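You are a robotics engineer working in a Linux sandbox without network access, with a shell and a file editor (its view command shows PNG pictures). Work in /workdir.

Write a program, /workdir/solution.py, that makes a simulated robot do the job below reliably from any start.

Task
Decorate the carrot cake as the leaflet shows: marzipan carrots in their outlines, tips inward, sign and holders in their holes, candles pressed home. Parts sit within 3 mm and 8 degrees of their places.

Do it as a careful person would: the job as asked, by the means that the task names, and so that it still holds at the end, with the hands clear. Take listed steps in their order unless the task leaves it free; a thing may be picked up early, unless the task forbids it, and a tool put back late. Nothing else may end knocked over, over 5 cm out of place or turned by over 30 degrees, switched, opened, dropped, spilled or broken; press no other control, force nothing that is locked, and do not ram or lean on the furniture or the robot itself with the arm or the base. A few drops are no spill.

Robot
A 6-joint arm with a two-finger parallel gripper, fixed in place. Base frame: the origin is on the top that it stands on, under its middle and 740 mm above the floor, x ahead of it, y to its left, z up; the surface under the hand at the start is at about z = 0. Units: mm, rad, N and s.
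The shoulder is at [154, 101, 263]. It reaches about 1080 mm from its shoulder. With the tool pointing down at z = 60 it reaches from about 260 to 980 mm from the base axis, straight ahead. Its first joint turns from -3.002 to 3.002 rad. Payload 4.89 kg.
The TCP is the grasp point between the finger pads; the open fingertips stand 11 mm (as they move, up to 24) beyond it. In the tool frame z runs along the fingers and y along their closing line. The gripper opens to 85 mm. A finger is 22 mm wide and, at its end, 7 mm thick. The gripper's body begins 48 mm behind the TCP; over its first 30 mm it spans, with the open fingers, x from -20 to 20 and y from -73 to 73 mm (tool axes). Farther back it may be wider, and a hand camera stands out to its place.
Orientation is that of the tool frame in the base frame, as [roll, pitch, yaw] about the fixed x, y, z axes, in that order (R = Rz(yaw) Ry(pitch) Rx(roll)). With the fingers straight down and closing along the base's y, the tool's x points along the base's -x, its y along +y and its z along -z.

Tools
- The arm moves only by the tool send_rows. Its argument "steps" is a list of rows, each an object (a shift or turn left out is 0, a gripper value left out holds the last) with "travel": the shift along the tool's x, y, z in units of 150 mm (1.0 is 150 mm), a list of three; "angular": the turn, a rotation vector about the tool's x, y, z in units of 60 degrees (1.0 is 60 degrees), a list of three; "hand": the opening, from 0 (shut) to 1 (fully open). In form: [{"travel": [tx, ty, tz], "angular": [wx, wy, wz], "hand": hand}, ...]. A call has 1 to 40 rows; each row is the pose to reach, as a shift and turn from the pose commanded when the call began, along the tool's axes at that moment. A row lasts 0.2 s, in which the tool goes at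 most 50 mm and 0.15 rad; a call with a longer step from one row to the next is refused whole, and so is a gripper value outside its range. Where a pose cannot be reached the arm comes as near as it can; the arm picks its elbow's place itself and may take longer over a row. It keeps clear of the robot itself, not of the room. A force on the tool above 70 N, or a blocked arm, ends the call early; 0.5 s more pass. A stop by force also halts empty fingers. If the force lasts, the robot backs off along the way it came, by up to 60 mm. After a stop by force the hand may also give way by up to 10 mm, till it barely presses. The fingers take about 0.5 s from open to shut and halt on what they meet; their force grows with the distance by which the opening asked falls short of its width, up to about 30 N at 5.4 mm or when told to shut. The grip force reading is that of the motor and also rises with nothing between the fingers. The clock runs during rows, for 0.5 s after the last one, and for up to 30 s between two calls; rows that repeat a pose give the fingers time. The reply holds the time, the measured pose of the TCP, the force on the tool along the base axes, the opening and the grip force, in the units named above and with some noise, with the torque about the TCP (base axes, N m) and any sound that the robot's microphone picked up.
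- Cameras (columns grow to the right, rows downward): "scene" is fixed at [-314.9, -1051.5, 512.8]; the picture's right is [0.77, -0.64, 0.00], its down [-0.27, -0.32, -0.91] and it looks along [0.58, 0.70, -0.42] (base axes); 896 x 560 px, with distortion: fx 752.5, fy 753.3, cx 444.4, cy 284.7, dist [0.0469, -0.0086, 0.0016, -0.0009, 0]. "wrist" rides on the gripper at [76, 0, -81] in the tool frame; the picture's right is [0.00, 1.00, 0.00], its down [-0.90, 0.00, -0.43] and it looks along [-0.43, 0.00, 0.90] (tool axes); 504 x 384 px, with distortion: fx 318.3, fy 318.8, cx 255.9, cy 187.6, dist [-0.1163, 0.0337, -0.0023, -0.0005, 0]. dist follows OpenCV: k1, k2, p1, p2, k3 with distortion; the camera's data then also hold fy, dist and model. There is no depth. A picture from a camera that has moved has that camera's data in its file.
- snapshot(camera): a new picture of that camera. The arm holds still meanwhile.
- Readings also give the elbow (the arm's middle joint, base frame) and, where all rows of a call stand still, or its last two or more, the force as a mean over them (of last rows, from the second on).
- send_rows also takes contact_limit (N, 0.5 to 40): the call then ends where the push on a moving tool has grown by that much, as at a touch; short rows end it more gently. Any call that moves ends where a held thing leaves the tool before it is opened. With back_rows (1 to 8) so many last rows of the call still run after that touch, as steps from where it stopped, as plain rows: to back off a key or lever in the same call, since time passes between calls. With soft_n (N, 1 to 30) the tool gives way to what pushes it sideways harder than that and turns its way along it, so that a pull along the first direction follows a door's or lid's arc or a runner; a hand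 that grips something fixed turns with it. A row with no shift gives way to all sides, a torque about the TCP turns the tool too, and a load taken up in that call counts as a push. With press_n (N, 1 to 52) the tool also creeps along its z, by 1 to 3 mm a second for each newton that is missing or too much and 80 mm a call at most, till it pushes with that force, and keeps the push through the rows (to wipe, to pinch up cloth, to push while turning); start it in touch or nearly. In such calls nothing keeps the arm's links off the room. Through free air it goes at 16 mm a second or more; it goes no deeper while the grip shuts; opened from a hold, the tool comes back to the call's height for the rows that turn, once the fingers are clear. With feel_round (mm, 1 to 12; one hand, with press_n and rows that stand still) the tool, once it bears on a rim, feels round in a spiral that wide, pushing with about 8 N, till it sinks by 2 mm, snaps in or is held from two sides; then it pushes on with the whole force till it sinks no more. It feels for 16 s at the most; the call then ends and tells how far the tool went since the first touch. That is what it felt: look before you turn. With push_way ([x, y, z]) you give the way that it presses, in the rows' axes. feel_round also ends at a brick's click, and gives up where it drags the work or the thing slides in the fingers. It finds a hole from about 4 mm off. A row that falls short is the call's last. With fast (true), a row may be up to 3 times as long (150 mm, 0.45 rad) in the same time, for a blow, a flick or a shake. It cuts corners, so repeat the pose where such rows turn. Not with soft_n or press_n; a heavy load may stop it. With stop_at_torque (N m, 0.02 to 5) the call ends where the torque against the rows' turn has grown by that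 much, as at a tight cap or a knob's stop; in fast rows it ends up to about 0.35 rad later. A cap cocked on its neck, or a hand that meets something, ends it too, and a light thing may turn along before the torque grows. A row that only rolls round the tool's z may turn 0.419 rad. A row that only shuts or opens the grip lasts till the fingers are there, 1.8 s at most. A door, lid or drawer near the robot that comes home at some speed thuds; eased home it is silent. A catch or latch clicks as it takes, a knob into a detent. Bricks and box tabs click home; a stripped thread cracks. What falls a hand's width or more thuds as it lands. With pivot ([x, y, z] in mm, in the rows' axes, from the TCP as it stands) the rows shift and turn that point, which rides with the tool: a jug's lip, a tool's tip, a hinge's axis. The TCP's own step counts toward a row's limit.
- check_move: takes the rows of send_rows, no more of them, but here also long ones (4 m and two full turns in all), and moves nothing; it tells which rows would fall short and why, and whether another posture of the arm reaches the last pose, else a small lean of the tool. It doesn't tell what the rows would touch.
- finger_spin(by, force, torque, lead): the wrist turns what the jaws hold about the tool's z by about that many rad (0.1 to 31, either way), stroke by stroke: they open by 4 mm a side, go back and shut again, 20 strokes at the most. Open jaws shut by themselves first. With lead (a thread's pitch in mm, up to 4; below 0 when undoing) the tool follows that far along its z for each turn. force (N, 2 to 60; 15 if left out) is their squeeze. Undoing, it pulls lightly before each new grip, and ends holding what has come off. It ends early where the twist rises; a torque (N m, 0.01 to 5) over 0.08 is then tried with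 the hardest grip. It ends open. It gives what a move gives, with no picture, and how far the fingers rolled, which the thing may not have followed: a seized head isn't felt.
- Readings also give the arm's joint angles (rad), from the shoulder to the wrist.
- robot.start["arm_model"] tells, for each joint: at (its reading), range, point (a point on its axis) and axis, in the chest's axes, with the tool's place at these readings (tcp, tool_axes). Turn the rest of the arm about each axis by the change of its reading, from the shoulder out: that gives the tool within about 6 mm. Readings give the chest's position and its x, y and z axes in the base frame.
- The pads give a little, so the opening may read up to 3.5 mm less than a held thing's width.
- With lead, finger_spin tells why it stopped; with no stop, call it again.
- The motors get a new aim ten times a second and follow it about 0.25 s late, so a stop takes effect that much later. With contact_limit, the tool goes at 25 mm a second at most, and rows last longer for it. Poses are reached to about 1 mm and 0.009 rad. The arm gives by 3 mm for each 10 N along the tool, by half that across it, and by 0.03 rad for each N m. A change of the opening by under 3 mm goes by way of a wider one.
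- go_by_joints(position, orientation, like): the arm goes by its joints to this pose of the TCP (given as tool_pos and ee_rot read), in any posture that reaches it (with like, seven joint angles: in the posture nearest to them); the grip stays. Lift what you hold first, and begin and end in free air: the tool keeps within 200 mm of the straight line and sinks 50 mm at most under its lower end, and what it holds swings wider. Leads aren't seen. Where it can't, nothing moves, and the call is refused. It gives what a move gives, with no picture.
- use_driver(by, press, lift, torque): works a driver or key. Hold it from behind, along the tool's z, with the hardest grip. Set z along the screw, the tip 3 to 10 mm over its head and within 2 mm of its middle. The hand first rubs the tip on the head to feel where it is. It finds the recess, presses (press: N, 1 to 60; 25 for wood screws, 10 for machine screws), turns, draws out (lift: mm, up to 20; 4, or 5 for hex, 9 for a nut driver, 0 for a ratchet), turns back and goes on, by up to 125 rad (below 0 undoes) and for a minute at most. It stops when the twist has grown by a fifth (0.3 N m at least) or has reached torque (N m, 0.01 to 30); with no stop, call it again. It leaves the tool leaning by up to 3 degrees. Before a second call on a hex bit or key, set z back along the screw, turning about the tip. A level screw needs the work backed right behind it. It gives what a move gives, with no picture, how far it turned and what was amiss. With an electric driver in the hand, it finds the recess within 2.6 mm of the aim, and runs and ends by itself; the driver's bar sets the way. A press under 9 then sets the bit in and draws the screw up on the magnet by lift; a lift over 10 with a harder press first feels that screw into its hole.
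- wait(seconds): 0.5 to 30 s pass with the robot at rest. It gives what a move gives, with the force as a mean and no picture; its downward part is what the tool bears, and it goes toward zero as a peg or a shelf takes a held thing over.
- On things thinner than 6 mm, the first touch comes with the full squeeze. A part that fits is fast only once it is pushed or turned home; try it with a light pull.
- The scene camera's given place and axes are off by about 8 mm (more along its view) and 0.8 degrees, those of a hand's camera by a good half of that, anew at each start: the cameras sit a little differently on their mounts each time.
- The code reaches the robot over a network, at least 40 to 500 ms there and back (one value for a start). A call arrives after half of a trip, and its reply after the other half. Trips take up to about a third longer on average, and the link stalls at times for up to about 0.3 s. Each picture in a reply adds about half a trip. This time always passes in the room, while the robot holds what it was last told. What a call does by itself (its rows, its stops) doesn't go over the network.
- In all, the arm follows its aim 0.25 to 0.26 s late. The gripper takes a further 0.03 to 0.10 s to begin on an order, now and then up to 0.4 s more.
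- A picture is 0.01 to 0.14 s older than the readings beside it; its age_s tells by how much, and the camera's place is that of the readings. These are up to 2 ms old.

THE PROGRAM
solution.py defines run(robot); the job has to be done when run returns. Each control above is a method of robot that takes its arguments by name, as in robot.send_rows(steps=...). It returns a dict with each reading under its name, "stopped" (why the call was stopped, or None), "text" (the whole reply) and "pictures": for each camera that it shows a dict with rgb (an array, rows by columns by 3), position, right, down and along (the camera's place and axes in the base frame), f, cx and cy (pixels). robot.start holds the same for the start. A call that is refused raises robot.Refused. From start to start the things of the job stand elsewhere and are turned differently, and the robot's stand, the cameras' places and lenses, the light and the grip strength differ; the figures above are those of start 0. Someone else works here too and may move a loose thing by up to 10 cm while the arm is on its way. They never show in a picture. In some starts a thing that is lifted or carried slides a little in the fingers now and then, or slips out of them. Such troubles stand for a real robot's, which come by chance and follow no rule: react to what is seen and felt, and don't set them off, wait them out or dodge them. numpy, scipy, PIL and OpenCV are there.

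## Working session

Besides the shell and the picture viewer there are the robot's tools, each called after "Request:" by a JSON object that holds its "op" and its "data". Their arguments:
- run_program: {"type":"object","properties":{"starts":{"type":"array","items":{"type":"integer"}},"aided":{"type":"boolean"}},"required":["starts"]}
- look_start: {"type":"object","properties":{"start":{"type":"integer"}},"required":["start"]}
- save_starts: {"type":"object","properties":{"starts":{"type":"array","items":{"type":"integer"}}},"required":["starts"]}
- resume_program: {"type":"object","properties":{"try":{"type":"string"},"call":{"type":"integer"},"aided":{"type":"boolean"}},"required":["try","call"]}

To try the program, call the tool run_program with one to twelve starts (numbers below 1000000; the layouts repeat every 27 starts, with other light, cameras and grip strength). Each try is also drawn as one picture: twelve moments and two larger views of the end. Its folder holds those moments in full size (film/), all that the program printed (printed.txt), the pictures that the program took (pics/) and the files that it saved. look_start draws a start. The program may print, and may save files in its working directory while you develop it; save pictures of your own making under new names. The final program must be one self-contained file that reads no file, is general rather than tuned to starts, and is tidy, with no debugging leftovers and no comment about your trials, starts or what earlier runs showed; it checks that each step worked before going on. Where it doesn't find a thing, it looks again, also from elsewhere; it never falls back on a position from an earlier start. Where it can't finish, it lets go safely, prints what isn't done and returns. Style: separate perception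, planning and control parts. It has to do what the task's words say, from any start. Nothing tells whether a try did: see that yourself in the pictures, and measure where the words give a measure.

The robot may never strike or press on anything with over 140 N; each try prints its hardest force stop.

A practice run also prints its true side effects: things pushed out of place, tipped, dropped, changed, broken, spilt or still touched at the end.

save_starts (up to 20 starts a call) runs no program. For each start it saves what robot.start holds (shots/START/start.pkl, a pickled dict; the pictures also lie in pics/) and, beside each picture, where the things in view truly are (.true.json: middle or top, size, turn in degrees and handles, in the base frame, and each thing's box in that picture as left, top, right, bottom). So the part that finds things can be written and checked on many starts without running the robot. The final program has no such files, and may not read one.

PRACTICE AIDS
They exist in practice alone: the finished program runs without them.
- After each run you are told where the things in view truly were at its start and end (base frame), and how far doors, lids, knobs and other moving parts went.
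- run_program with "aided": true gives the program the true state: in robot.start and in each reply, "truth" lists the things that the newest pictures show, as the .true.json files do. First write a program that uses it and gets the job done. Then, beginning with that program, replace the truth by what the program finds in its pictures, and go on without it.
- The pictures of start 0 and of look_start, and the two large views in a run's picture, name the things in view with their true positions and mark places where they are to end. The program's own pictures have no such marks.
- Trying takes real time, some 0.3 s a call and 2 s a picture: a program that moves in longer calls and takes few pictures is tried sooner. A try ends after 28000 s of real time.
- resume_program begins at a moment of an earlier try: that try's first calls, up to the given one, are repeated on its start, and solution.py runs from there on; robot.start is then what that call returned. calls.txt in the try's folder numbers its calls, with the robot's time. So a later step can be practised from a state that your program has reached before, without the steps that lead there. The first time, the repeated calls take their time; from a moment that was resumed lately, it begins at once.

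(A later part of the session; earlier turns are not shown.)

View /workdir/pics/a.png

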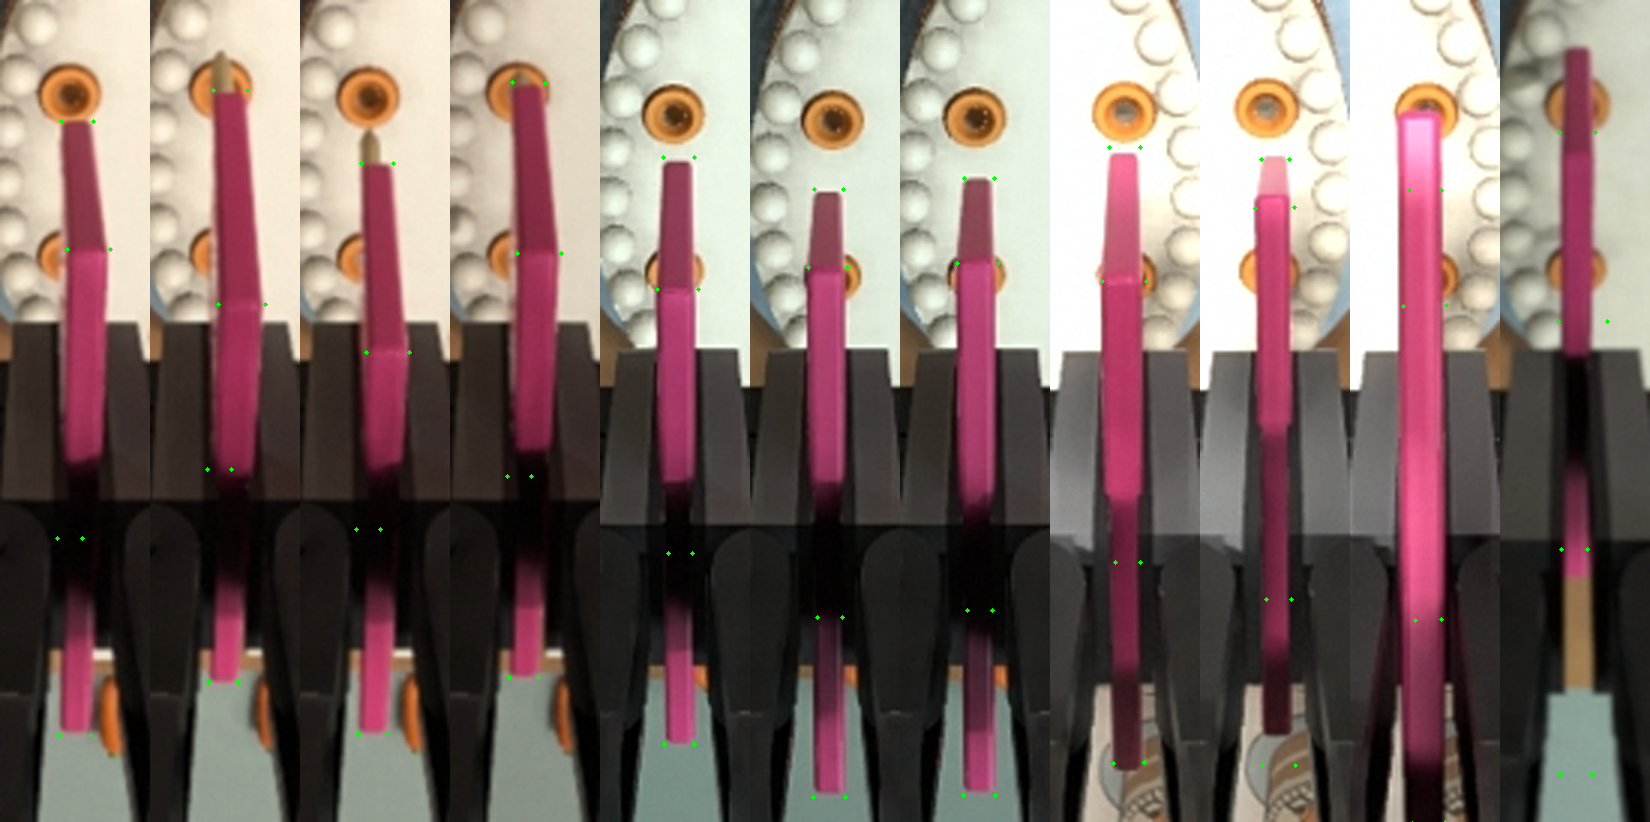

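```bash
cd /workdir && wc -l src/* && ls runs | tail -30
```

```text
   178 src/00_head.py
    56 src/10_hand.py
    45 src/15_things.py
   168 src/16_kinds.py
   109 src/17_world.py
   204 src/20_view.py
   193 src/22_find.py
   249 src/24_parts.py
    75 src/30_plan_arm.py
   162 src/32_plan_path.py
   369 src/34_plan_grasp.py
   123 src/40_arm.py
   344 src/50_scout.py
   314 src/60_hands.py
  2589 total
032_start12
032_start3
032_start4
032_start41
032_start47
032_start6
033_start1
033_start101
033_start42
033_start44
033_start45
033_start48
033_start49
033_start50
033_start51
033_start52
034_start35
034_start37
034_start40
034_start45
034_start46
034_start49
034_start54
034_start56
034_start59
034_start80
035_start105
035_start2
035_start40
035_start7
```

```bash
cd /workdir && cat src/24_parts.py
```

```text
def silhouette(view, kind, pose, spacing=2.5):
    """Points round a thing's outline in a view, with their outward normals and their pieces' numbers."""
    hulls, found = [], []
    for _, points in kind.pieces:
        pixels = view.project(carry(pose, points))
        ring = cv2.convexHull(pixels.astype(np.float32), returnPoints=False)[:, 0]
        ring = np.r_[ring, ring[0]]
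        edges = np.diff(pixels[ring], axis=0)
        run = np.r_[0, np.cumsum(np.linalg.norm(edges, axis=1))]
        count = int(np.clip(run[-1] / spacing, 6, 90))
        stops = (np.arange(count) + 0.5) * run[-1] / count
        edge = np.clip(np.searchsorted(run, stops) - 1, 0, len(edges) - 1)
        share = ((stops - run[edge]) / np.maximum(np.diff(run)[edge], 1e-9))[:, None]
        outward = unit(edges)[:, ::-1] * [1, -1]
        hulls.append((outward, dot(outward, pixels[ring[:-1]])))
        found.append(((1 - share) * points[ring[edge]] + share * points[ring[edge + 1]], outward[edge]))
    points, normals = map(np.concatenate, zip(*found))
    piece = np.repeat(np.arange(len(found)), [len(some) for some, _ in found])
    beyond, outer = view.project(carry(pose, points)) + normals, np.ones(len(points), bool)
    for number, (outward, offsets) in enumerate(hulls):
        outer &= (piece == number) | ((beyond @ outward.T - offsets).max(axis=1) > 0.5)
    return points[outer], normals[outer], piece[outer]


def edge_marks(view, kind, pose, reach, world=None):
    """Where a thing's outline shows, up to `reach` px from where it should, and how well each point fits."""
    points, normals, piece = silhouette(view, kind, pose)
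    placed = carry(pose, points)
    pixels = view.project(placed)
    seen = view.read(view.clear, pixels) > 0.9
    if world is not None:
        seen &= world.in_sight(view.eye, placed + 0.7 * Z, world.near(kind, pose[:3, 3], 20)[:1])
    points, normals, piece, pixels = points[seen], normals[seen], piece[seen], pixels[seen]
    if not len(points):
        return Marks(view, points, pixels, normals), np.zeros(0)
    steps = np.arange(-reach - 3, reach + 3.1, 0.5)
    lines = pixels[:, None] + normals[:, None] * steps[:, None]
    rgb, own = view.read(view.rgb, lines), np.zeros(lines.shape[:2])
    colours = np.array([colour for colour, _ in kind.pieces])[piece]
    for colour in set(colours):
        own[colours == colour] = view.read(view.colour(colour), lines[colours == colour])
    own = ndimage.uniform_filter1d(own, 5, axis=1)
    drop = np.clip(own[:, 2:-10] - own[:, 10:-2], 0, 1)
    change = np.linalg.norm(rgb[:, 8:-4] - rgb[:, 4:-8], axis=-1) / (rgb[:, 6:-6].mean(axis=-1) + 30)
    strength, offsets = np.sqrt(change) * (drop + 0.15), steps[6:-6]
    best = (strength * np.exp(-0.5 * (offsets / (1.5 * reach)) ** 2)).argmax(axis=1)
    near = np.abs(np.arange(len(offsets)) - best[:, None]) <= 3
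    peak = np.maximum(change - 0.6 * (change * near).max(axis=1, keepdims=True), 0) * near
    offset = peak @ offsets / np.maximum(peak.sum(axis=1), 1e-9)
    rows = np.arange(len(best))
    certainty = ramp(change[rows, best], 0.02, 0.1) * (0.25 + 0.75 * ramp(drop[rows, best], 0.05, 0.45))
    marks = Marks(view, points, pixels + normals * offset[:, None], normals, certainty)
    return marks, certainty * np.exp(-0.5 * (offset / 0.8) ** 2)


def agreement(views, kind, pose, world=None):
    """How well each point of a thing's outline that is in sight fits the views, from 0 to 1."""
    return np.concatenate([edge_marks(view, kind, pose, 2, world)[1] for view in views])


def fit_part(views, kind, belief, world=None, reaches=(4, 3, 2, 1.5, 1)):
    """The pose near a believed one at which a thing's outline fits the views, and its score from 0 to 1."""
    pose = belief.pose
    for reach in reaches:
        found = [edge_marks(view, kind, pose, max(reach * view.scale(pose[:3, 3]), 1.5), world)[0] for view in views]
        pose = adjust(pose, [marks for marks in found if len(marks.points)], belief, 0.4 * reach)
    fits = agreement(views, kind, pose, world)
    return pose, fits.sum() / max(len(fits), 25)


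def peaks(view, kind, world):
    """Rays through the middles of patches that have a kind's colour and lie in the work area, off the leaflet."""
    scale = view.focal[0] / max(view.eye[2] - 20, 100)
    patch = cv2.GaussianBlur(view.colour(kind.colour) * view.clear, (0, 0), 3.5 * scale)
    size = 2 * int(7 * scale) + 1
    highest = patch == cv2.dilate(patch, np.ones((size, size), np.uint8))
    rows, columns = np.nonzero(highest & (patch > 0.22) & (patch > cv2.blur(patch, (4 * size, 4 * size)) + 0.13))
    if not len(rows):
        return np.zeros((0, 3))
    pixels = np.c_[columns, rows][np.argsort(-patch[rows, columns])]
    spots, eye = (carry(inverse(world.board), points) for points in (view.on_level(pixels, 10), view.eye))
    printed = LEAFLET.distance(np.linspace(spots, eye, 40)).min(axis=0) < -7
    return view.rays(pixels)[within(spots[:, :2], *WORK_AREA) & ~printed]


def guesses(views, kind, world, eye, ray):
    """For each way of lying, the pose on a ray that covers most of the kind's colours."""
    line = eye + ray * ((np.arange(min(eye[2] - 40, 130), 0, -1.5) - eye[2]) / min(ray[2], -0.2))[:, None]
    above = line[:, 2] - world.ground(line)
    cores = [(colour, 0.5 * (points + points.mean(axis=0))[::3]) for colour, points in kind.pieces]
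    spins = turn(Z, np.arange(24) * 15 * DEG)
    for rest in kind.rests + kind.leans:
        height = kind.height(rest[2, :3])
        reached = np.flatnonzero(above < height)
        if not len(reached) or above[reached[0]] < height - 12:
            continue
        poses = (shift(line[reached[0]]) @ spins @ rest)[:, None] @ shift(kind.middles)
        poses = poses.reshape(-1, 4, 4)
        cover = np.mean([view.read(view.colour(colour), view.project(carry(poses, core))).mean(axis=1)
                         for view in views for colour, core in cores], axis=0)
        if cover.max() > 0.3:
            yield poses[cover.argmax()]


@dataclass
class Bearing(Belief):
    """A belief that also holds that a thing bears on some solids: with both its halves, if both are near them."""

    halves: list = ()
    solids: list = ()

    def rows(self, pose):
        rows = [super().rows(pose)]
        gaps = [clearance(self.solids, carry(pose, half)[:, None], 9) for half in self.halves]
        for half, some in zip(self.halves, gaps):
            if some.min() < max(min(map(min, gaps)), 0) + 3:
                point = half[some.argmin()]
                normal = unit(clearance(self.solids, carry(pose, point + 0.1 * np.eye(3))[:, None], 10) - some.min())
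                rows.append((np.r_[normal, np.cross(point, normal)][None] / 0.4, [some.min() / 0.4]))
        return tuple(map(np.concatenate, zip(*rows)))


def settled(views, kind, pose, score, world):
    """A fit made to agree with how things lie: bearing on something, and in a level rest if nearly so."""
    solids = [solid for solid in world.fixtures() if solid.distance(pose[:3, 3]) < 70]
    if abs(clearance(solids, carry(pose, kind.shell), 9)) > 6:
        return pose, score
    belief = Bearing(pose, [3, 3, 3, 0.2, 0.2, 0.2], halves=kind.halves, solids=solids)
    pose, score = fit_part(views, kind, belief, world, (1.5, 1))
    for rest in kind.rests:
        up = pose[:3, :3] @ rest[2, :3]
        if kind.round and abs(rest[2, 2]) < 0.5:
            up = unit(np.cross(pose[:3, 2], np.cross(Z, pose[:3, 2])))
        tilt = angle_between(up, Z)
        flat = pose_of(turn(unit(np.cross(up, Z)), tilt)[:3, :3] @ pose[:3, :3], pose[:3, 3])
        flat[2, 3] = world.ground(pose[:3, 3]) + kind.height(rest[2, :3])
        near = tilt < (14 if kind.round else 25) * DEG and abs(flat[2, 3] - pose[2, 3]) < 3
        if near and clearance(solids, carry(flat, kind.points), 1) > -1.5:
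            flat, flat_score = fit_part(views, kind, Belief(flat, [3, 3, 0.6, 0.003, 0.003, 0.2]), world, (1.5, 1))
            if flat_score > score - 0.15:
                pose, score = flat, flat_score + 0.035 * (rest is kind.rests[0])
    return shift(-clearance(solids, carry(pose, kind.shell), 3) * Z) @ pose, score


def right_way_up(views, pose, world):
    """The best of a carrot's fits all round its axis, about which its outline changes little."""
    rolls = pose @ turn(unit([1, 0, CARROT_TAPER]), np.arange(6) * 60 * DEG)
    fits = [fit_part(views, CARROT, Belief(rolled, [2, 2, 2, 0.15, 0.15, 0.15]), world, (2, 1.5)) for rolled in rolls]
    return max((settled(views, CARROT, *fit, world) for fit in fits), key=lambda fit: fit[1])[0]


def stick_shown(view, pose, ends):
    """How plainly a thin stick stands out from what is on both sides of it."""
    points = carry(pose, np.linspace(*ends, 8))
    across = normals_in(view, points, unit(points[-1] - points[0])) * view.scale(points[0])
    pixels = view.project(points) + across * np.arange(-4, 4.1, 0.5)[:, None, None]
    rgb = view.read(view.rgb, pixels)
    middle, sides = rgb[5:-5], np.stack([rgb[:-10], rgb[10:]])
    ridge = np.linalg.norm(middle - sides, axis=-1).min(axis=0) / (sides.mean(axis=(0, -1)) + 30)
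    return np.mean(np.minimum(ridge, 0.4) * view.read(view.clear, pixels).min(axis=0), axis=1).max()


def lettering_shown(view, pose):
    """How well a view bears out that the sign's lettering is on its -x face, from -1 to 1."""
    facing = unit(view.eye - pose[:3, 3]) @ pose[:3, 0]
    pixels = view.project(carry(pose, grid([2 * np.sign(facing)], np.arange(-20, 20), np.arange(-12, 12))))
    red, green = view.read(view.rgb, pixels).reshape(40, 24, 3)[..., :2].transpose(2, 0, 1)
    detail = np.abs(green - cv2.GaussianBlur(green, (0, 0), 2)).mean() / (red.mean() + 10)
    return -facing * (2 * ramp(detail, 0.015, 0.05) - 1) * view.read(view.clear, pixels).min()


def right_way_round(views, kind, pose):
    """Of the poses in which a thing has the same outline, the one that its sticks and lettering bear out."""
    def evidence(option):
        sticks = sum(stick_shown(view, option, ends) for view in views for ends in kind.sticks)
        return sticks + sum(lettering_shown(view, option) for view in views if kind is SIGN)

    options = [pose, *(pose @ flip for flip in kind.flips)]
    return max((option for option in options if option[2, 2] > -0.9 or not kind.flips), key=evidence)


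SLIDES = grid(np.arange(-9, 9.1, 0.75), np.arange(-9, 9.1, 1.5), np.arange(-20, 21, 2.5) * DEG)


def held_as_seen(view, kind, held):
    """A held thing's pose in the tool's frame: as believed, unless a view shows that it has slid between the pads."""
    pivot = shift((fingertip(view.opening) - 6) * Z)
    options = shift(SLIDES[:, :2] @ [X, Z]) @ pivot @ turn(Y, SLIDES[:, 2]) @ inverse(pivot) @ held
    points, normals, _ = silhouette(view, kind, view.tool @ held, 1.5)
    ends = (np.abs(normals[:, 1]) > 0.4) & (np.abs(carry(held, points)[:, 1]) < view.opening / 2 + 0.5)
    if not ends.any():
        return held
    pixels, normals = view.project(carry(view.tool @ options, points[ends])), normals[ends]
    inside, outside = view.read(view.rgb, pixels - 1.5 * normals), view.read(view.rgb, pixels + 1.5 * normals)
    edges = ramp(np.linalg.norm(inside - outside, axis=-1) / ((inside + outside).mean(axis=-1) / 2 + 30), 0.03, 0.35)
    if kind is not HOLDER:
        near = view.read(cv2.dilate(view.colour(kind.colour), np.ones((7, 3))), pixels + normals * [[[[-5]]], [[[6]]]])
        edges *= (0.4 + 0.6 * near[0]) * (1 - near[1])
    sizes = np.linalg.norm(SLIDES / [3.5, 3.5, 9 * DEG], axis=1)
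    scores = edges.mean(axis=1) - 0.03 * sizes ** 2
    lead = scores.max() - scores[sizes < 0.55].max()
    return options[scores.argmax()] if lead > (0.15 if kind is HOLDER else 0.08) else held


def ring_shown(view, cake, hole):
    """The share of the ring round a hole in the cake that a view shows."""
    pixels = view.project(carry(cake, hole + lathe((3.5, 0.5), (5, 0.5))))
    return view.read(view.colour("ring") * view.clear, pixels).mean()


def upright_frame(kind, pose):
    """The pose of a round thing with its y axis level, if it lies; any other pose as it is."""
    return frame_along(pose[:3, 2], pose[:3, 3]) if kind.round and abs(pose[2, 2]) < 0.95 else pose


def nearest_spin(kind, pose, earlier):
    """The pose of a round thing turned about its axis as it was earlier; any other pose as it is."""
    relative = inverse(pose) @ earlier
    return pose @ turn(Z, kind.round * np.arctan2(relative[1, 0] - relative[0, 1], relative[0, 0] + relative[1, 1]))


def spot_parts(views, kind, world, near=None, reach=np.inf):
    """Loose things of a kind that some views show, as poses and scores, best first."""
    found = [fit_part(views, kind, Belief(pose, [2, 2, 3, 0.06, 0.06, 0.06]), world, (6, 4, 2.5, 1.5, 1))
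             for pose in world.sockets(kind) if near is None or gap(pose[:3, 3], near) < reach]
    found = [(pose, score + 0.2) for pose, score in found if score > 0.3]
    for view in views:
        for ray in peaks(view, kind, world):
            if near is not None and np.linalg.norm(np.cross(near - view.eye, ray)) > reach:
                continue
            line = view.eye + ray * np.arange(60, 600, 2.0)[:, None]
            if any(score > 0.55 and clearance(kind.solids, carry(inverse(pose), line), 2) < 1
                   for pose, score in found):
                continue
            fits = [fit_part(views, kind, Belief(guess, [4, 4, 3, 0.25, 0.25, 0.25]), None, (4, 2.5, 1.5))
                    for guess in guesses(views, kind, world, view.eye, ray)]
            fits = [fit_part(views, kind, Belief(pose, [3, 3, 3, 0.2, 0.2, 0.2]), world, (1.5, 1))
                    for pose, score in sorted(fits, key=lambda fit: -fit[1])[:3] if score > 0.25]
            fits = [settled(views, kind, *fit, world) for fit in fits]
            fits = [fit for fit in fits if abs(clearance(world.fixtures(), carry(fit[0], kind.points), 9)) < 4]
            if fits:
                found.append(max(fits, key=lambda fit: fit[1]))
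    distinct = []
    for pose, score in sorted(found, key=lambda fit: -fit[1]):
        if all(gap(pose[:3, 3], other[:3, 3]) > 11 for other, _ in distinct):
            distinct.append((right_way_round(views, kind, pose), score))
    return distinct
```

```bash
cd /workdir && cat src/60_hands.py
```

```text
class Hands:
    """Takes things, and puts them on the cake or down on open ground."""

    # Where to feel for a hole; a thing that slides between the pads does so along the first axis.
    PROBES = [(0, 0), (2.2, 0), (-2.2, 0), (0, 1.8), (0, -1.8), *product((4.5, -4.5, 7, -7, 9.5, -9.5), [0])]

    def __init__(self, scout, grasps):
        self.scout, self.grasps, self.places = scout, grasps, grasps.places
        self.pilot, self.arm, self.world = scout.pilot, scout.arm, scout.world

    def pinch(self, part, pick, views):
        """Takes hold of a thing; tells False, without having touched it, if the arm cannot go all the way."""
        arm, pad = self.arm, fingertip(pick.grip.width) * Z
        tool, halfway, far = backed(part.pose @ pick.grasp, [0, STAND_OFF / 2, STAND_OFF])
        leaving = backed(shift(self.grasps.way_out(part)) @ tool, [0, 25, 50])
        over, *onward = pick.put.course(pick.held)
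        laden = Hand(pick.grip.width, carry(pick.held, part.kind.skin))
        self.pilot.narrow(pick.opening)
        if not self.pilot.travel(far, [halfway, tool, *leaving]) or self.pilot.way_to(over, onward, laden, part) is None:
            return False
        arm.open(pick.opening)
        self.scout.confirm(part, views)
        tool, far = backed(part.pose @ pick.grasp, [0, STAND_OFF])
        part.tried += (tool,)
        if not (self._come_in(tool, pad) and self._shut_on(pick.grip)):
            arm.open(pick.opening)
            arm.glide(far)
            raise Trouble(f"the fingers did not get hold of the {part.kind.name}")
        miss = carry(inverse(arm.pose) @ tool, pad) - pad
        self.world.parts.remove(part)
        self.world.held = replace(part, pose=shift(miss * [1, 0, 1]) @ pick.held)
        return True

    def shove(self, part, shove):
        """Shoves a thing with the shut fingers; tells False, without having moved, if the arm cannot go that way."""
        arm, far = self.arm, backed(shove.start, [STAND_OFF])[0]
        onward = [shove.start, *backed(shift(shove.stroke) @ shove.start, [0, STAND_OFF])]
        self.pilot.narrow(0)
        if not self.pilot.travel(far, then=onward):
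            return False
        part.tried += (shove.start,)
        if self._come_in(shove.start, fingertip(0) * Z):
            (self._roll if shove.rolling else self._push)(shove)
            self.scout.expect(part, shift(shove.way) @ part.pose)
        self._back_off()
        return True

    def _push(self, shove):
        for _ in range(4):
            left = shove.stroke - (self.arm.pose - shove.start)[:3, 3]
            if np.linalg.norm(left) < 5 or not self.arm.feel(left, 6.0, 2.5):
                break

    def _roll(self, shove):
        if self.arm.feel(-7 * Z, 1.5, 0.7):
            self.arm.rub(shove.stroke, 3.0)

    def _come_in(self, tool, point):
        """Comes along the tool's axis to a pose, and tells whether nothing was in the way."""
        near, far = backed(tool, [12, STAND_OFF])
        self.arm.glide(far)
        return self._reach(near, point, 5.0) and self._reach(tool, point, 2.0)

    def _reach(self, goal, point, stride):
        """Feels the way to a pose, and tells whether nothing was in the way."""
        if self.arm.feel(carry(goal, point) - carry(self.arm.pose, point), 4.0, stride):
            return gap(carry(goal, point), carry(self.arm.pose, point)) < 1.5
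        self.arm.settle(goal, point)
        return True

    def _shut_on(self, grip):
        """Shuts the fingers, and tells whether they hold a thing of the right width without riding up on it."""
        before = self.arm.pose
        self.arm.squeeze(grip.width)
        return self.arm.holding and -4 < self.arm.opening - grip.width < 3 and (self.arm.pose - before)[2, 3] < 2

    def lift(self, part):
        lifted = shift(self.grasps.way_out(part)) @ self.arm.pose
        self.arm.glide(lifted, 4.0)
        self.arm.glide(backed(lifted, [50])[0])

    def _puts(self, goals):
        return islice(self.places.puts(self.world.held.pose, self.arm.opening, goals, self.arm.pose, self.world.solids()), 30)

    def _hover(self, puts):
        """Brings the held thing over the first of some puts that the arm can get to, and gives that."""
        for put in puts:
            over, *onward = put.course(self.world.held.pose)
            if self.pilot.travel(over, onward):
                self.arm.glide(over)
                return put
        raise Trouble(f"the hand cannot bring the {self.world.held.kind.name} there")

    def _let_go(self):
        """Opens the fingers, and gives the thing that they held."""
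        self.arm.open(min(self.arm.opening + 1 + LET_GO, FULL_OPENING))
        part, self.world.held = self.world.held, None
        return part

    def _back_off(self):
        self.arm.glide(backed(self.arm.pose, [25])[0], 5.0)
        self.arm.glide(backed(self.arm.pose, [STAND_OFF - 25])[0])

    def _push_in(self, way):
        """Pushes the held thing along a way into its hole, giving way to the hole's sides."""
        self.arm.heard = ""
        self.arm.feel(way, 8.0, soft_n=1.5)
        if self.world.held.kind is CANDLE and self.arm.holding and "snap" not in self.arm.heard:
            self.arm.feel(4 * unit(way), 14.0, soft_n=1.5)

    def _lower(self, put, probe):
        """Lowers the held thing into its seat, and tells whether it got there; if not, it lifts it again."""
        arm, held, up = self.arm, self.world.held, put.pose[:3, 2]
        foot = carry(held.pose, held.kind.skin[:, 2].min() * Z)
        beside = unit(np.cross(up, arm.pose[:3, 1]))
        tool = shift(probe[0] * beside + probe[1] * np.cross(up, beside)) @ put.pose @ inverse(held.pose)
        rise, over = max(held.kind.depth - put.drop, 0) + 6, arm.pose
        arm.feel(carry(shift(rise * up) @ tool, foot) - carry(arm.pose, foot), 4.0, 4.0)
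        arm.settle(shift(rise * up) @ tool, foot)
        way = -(rise + (0.3 if put.drop else 2.5)) * up
        if held.kind.depth:
            self._push_in(way)
        else:
            arm.feel(way, 3.0)
        if not arm.holding:
            raise Trouble(f"the {held.kind.name} has left the fingers")
        short = (carry(arm.pose, foot) - carry(tool, foot)) @ up
        enough = 0.5 * (held.kind.depth - put.drop) - 1.4 if held.kind.depth else 7
        if "snap" in arm.heard if held.kind is CANDLE else short < enough:
            return True
        arm.glide(shift((rise - short) * up) @ arm.pose, 4.0)
        arm.glide(over)
        return False

    def _leave_in(self, seat):
        self.world.put_in(self._let_go(), seat)
        self._back_off()

    def seat(self, put):
        """Puts the held thing into a free place on the cake, as planned unless something has moved."""
        held, puts, probes, tracked, slides = self.world.held, [put], list(self.PROBES), False, 0
        while probes and slides < 4:
            put = self._hover(chain(puts, self._puts(self.places.seats(held.kind))))
            view, puts = self.scout.view(), [put]
            seen = held_as_seen(view, held.kind, held.pose)
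            if seen is not held.pose:
                print(f"The {held.kind.name} has slid in the fingers.")
                held.pose, puts, probes, slides = seen, [], list(self.PROBES), slides + 1
            elif not tracked and not self.scout.cake_stayed(view):
                cake, tracked = self.world.cake, True
                self.scout.track_cake()
                puts = [put.moved(self.world.cake @ inverse(cake))] * bool(alike(cake, self.world.cake, 2, 2 * DEG))
            elif self._lower(put, probes.pop(0)):
                return self._leave_in(put.seat)
        raise Trouble(f"the {held.kind.name} does not go into its place")

    def press(self, seat):
        """Pushes the held thing, which stands in its hole already, home."""
        held, up = self.world.held, self.world.cake[:3, 2]
        proud = (carry(self.arm.pose, held.position) - carry(self.world.cake, held.kind.seats[seat][:3, 3])) @ up
        self._push_in(-(proud + 2.5) * up)
        self._leave_in(seat)

    def _bench_puts(self):
        held = self.world.held
        spots = self.places.open_ground(held.kind, self.arm.pose[:3, 3] * [1, 1, 0])
        yield from self._puts(self.places.benches(held.kind, self.arm.opening, inverse(held.pose), spots))

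    def set_down(self, *planned):
        """Puts the held thing down on open ground."""
        put = self._hover(chain(planned, self._bench_puts()))
        self.arm.feel((put.course(self.world.held.pose)[1] - self.arm.pose)[:3, 3], 2.5, 1.5)
        self._release()

    def _release(self):
        part = self._let_go()
        self._expect_below(part)
        self._back_off()

    def _expect_below(self, part):
        """Takes note that a thing has left the hand."""
        pose = self.arm.pose @ part.pose
        pose[2, 3] = self.world.ground(pose[:3, 3]) + 8
        self.scout.expect(part, pose)

    def recover(self):
        """Leaves the hand empty and clear of things after a mishap; gives the thing that it has dropped, if any."""
        for step in (self.pilot.get_clear, self.set_down, self.pilot.get_clear, self.set_down, self._drop_gently):
            with suppress(Trouble):
                if self.world.held and self.arm.holding:
                    step()
        dropped, self.world.held = self.world.held, None
        if dropped:
            self._expect_below(dropped)
        with suppress(Trouble):
            self.pilot.get_clear()
        return dropped

    def _drop_gently(self):
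        self.arm.feel(-self.pilot.hand.lowest(self.arm.pose) * Z, 3.0, 3.0)
        self._release()


# ======================================================================================
# The job
# ======================================================================================


class Job:
    """Fills the places on the cake, sort by sort."""

    MOST_STEPS_IN_VAIN = 30

    def __init__(self, robot):
        self.world = World()
        paths = Paths(Kinematics(robot.start), self.world)
        self.grasps = Grasps(Places(paths))
        self.scout = Scout(Pilot(Arm(robot), paths))
        self.hands = Hands(self.scout, self.grasps)
        self.overview = View(robot.start["pictures"]["scene"])
        self.checked, self.dropped = True, None

    def _pinch(self, part, views, picks):
        """The first of some picks by which the hand has taken a thing, or None."""
        return next((pick for pick in islice(picks, 30) if self.hands.pinch(part, pick, views)), None)

    def _to_cake(self, part, views, least_hold):
        seat = self.world.seat_under(part)
        pick = self._pinch(part, views, self.grasps.for_seats(part, least_hold))
        if pick:
            self.checked = False
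            if seat is None:
                self.hands.lift(part)
                self.hands.seat(pick.put)
            else:
                self.hands.press(seat)
        return bool(pick)

    def _to_open_ground(self, part, views, least_hold):
        pick = self._pinch(part, views, self.grasps.for_benches(part, least_hold))
        if pick:
            self.world.held.failures -= 1
            self.hands.lift(part)
            self.hands.set_down(pick.put)
        return bool(pick)

    def _roll(self, part):
        """Rolls a carrot that lies on its side or back, unless it is on the cake."""
        rolled = part.kind is CARROT and is_rolled(part.pose) and not self.world.on_cake(part)
        return rolled and any(self.hands.shove(part, shove) for shove in self.grasps.rolls(part))

    def _shove(self, part):
        return any(self.hands.shove(part, shove) for shove in self.grasps.shoves(part))

    def _advance(self, part, views):
        """Seats a thing, or moves it so that it can be seated later."""
        part.failures += 1
        self.checked &= not self.world.on_cake(part)
        if not (self._roll(part)
                or self._to_cake(part, views, FIRM)
                or self.grasps.lies_well(part) and self._to_cake(part, views, WEAK)
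                or self._to_open_ground(part, views, FIRM)
                or self._shove(part)
                or self._to_cake(part, views, WEAK)
                or self._to_open_ground(part, views, WEAK)):
            part.tried = ()
            self.world.forget_unsure(part.position)
            raise Trouble(f"the hand cannot get at a {part.kind.name}")

    def _step(self):
        """Sees first to a thing that was dropped, then to checking the cake, then to the leaflet's next thing."""
        dropped, self.dropped = self.dropped, None
        if dropped:
            part, views = self.scout.find(dropped.kind, latest=True)
            if self.world.on_cake(part):
                self._advance(part, views)
        elif not self.checked:
            self.scout.inspect()
            self.checked = True
        else:
            self._advance(*self.scout.find(self.world.lacking()[0]))

    def work(self):
        self.scout.get_bearings(self.overview)
        for kind in (CARROT, HOLDER):
            self.scout.search(kind, len(kind.seats))
        fewest, steps_in_vain = len(self.world.lacking()), 0
        while self.world.lacking() or not self.checked:
            try:
                self._step()
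            except Trouble as trouble:
                print(f"Trying again: {trouble}.")
                self.checked &= self.world.held is None
                self.dropped = self.hands.recover()
                with suppress(Trouble):
                    self.scout.track_board()
            steps_in_vain += 1
            if self.checked and len(self.world.lacking()) < fewest:
                fewest, steps_in_vain = len(self.world.lacking()), 0
            if steps_in_vain > self.MOST_STEPS_IN_VAIN:
                raise Trouble("it has taken too many tries")


def run(robot):
    job = Job(robot)
    try:
        job.work()
        print("The cake is decorated.")
    except (Trouble, Missing) as trouble:
        job.hands.recover()
        left = ", ".join(kind.name for kind in job.world.lacking())
        print(f"Stopped: {trouble}. Not on the cake: {left or 'nothing, but the last check is missing'}.")
```

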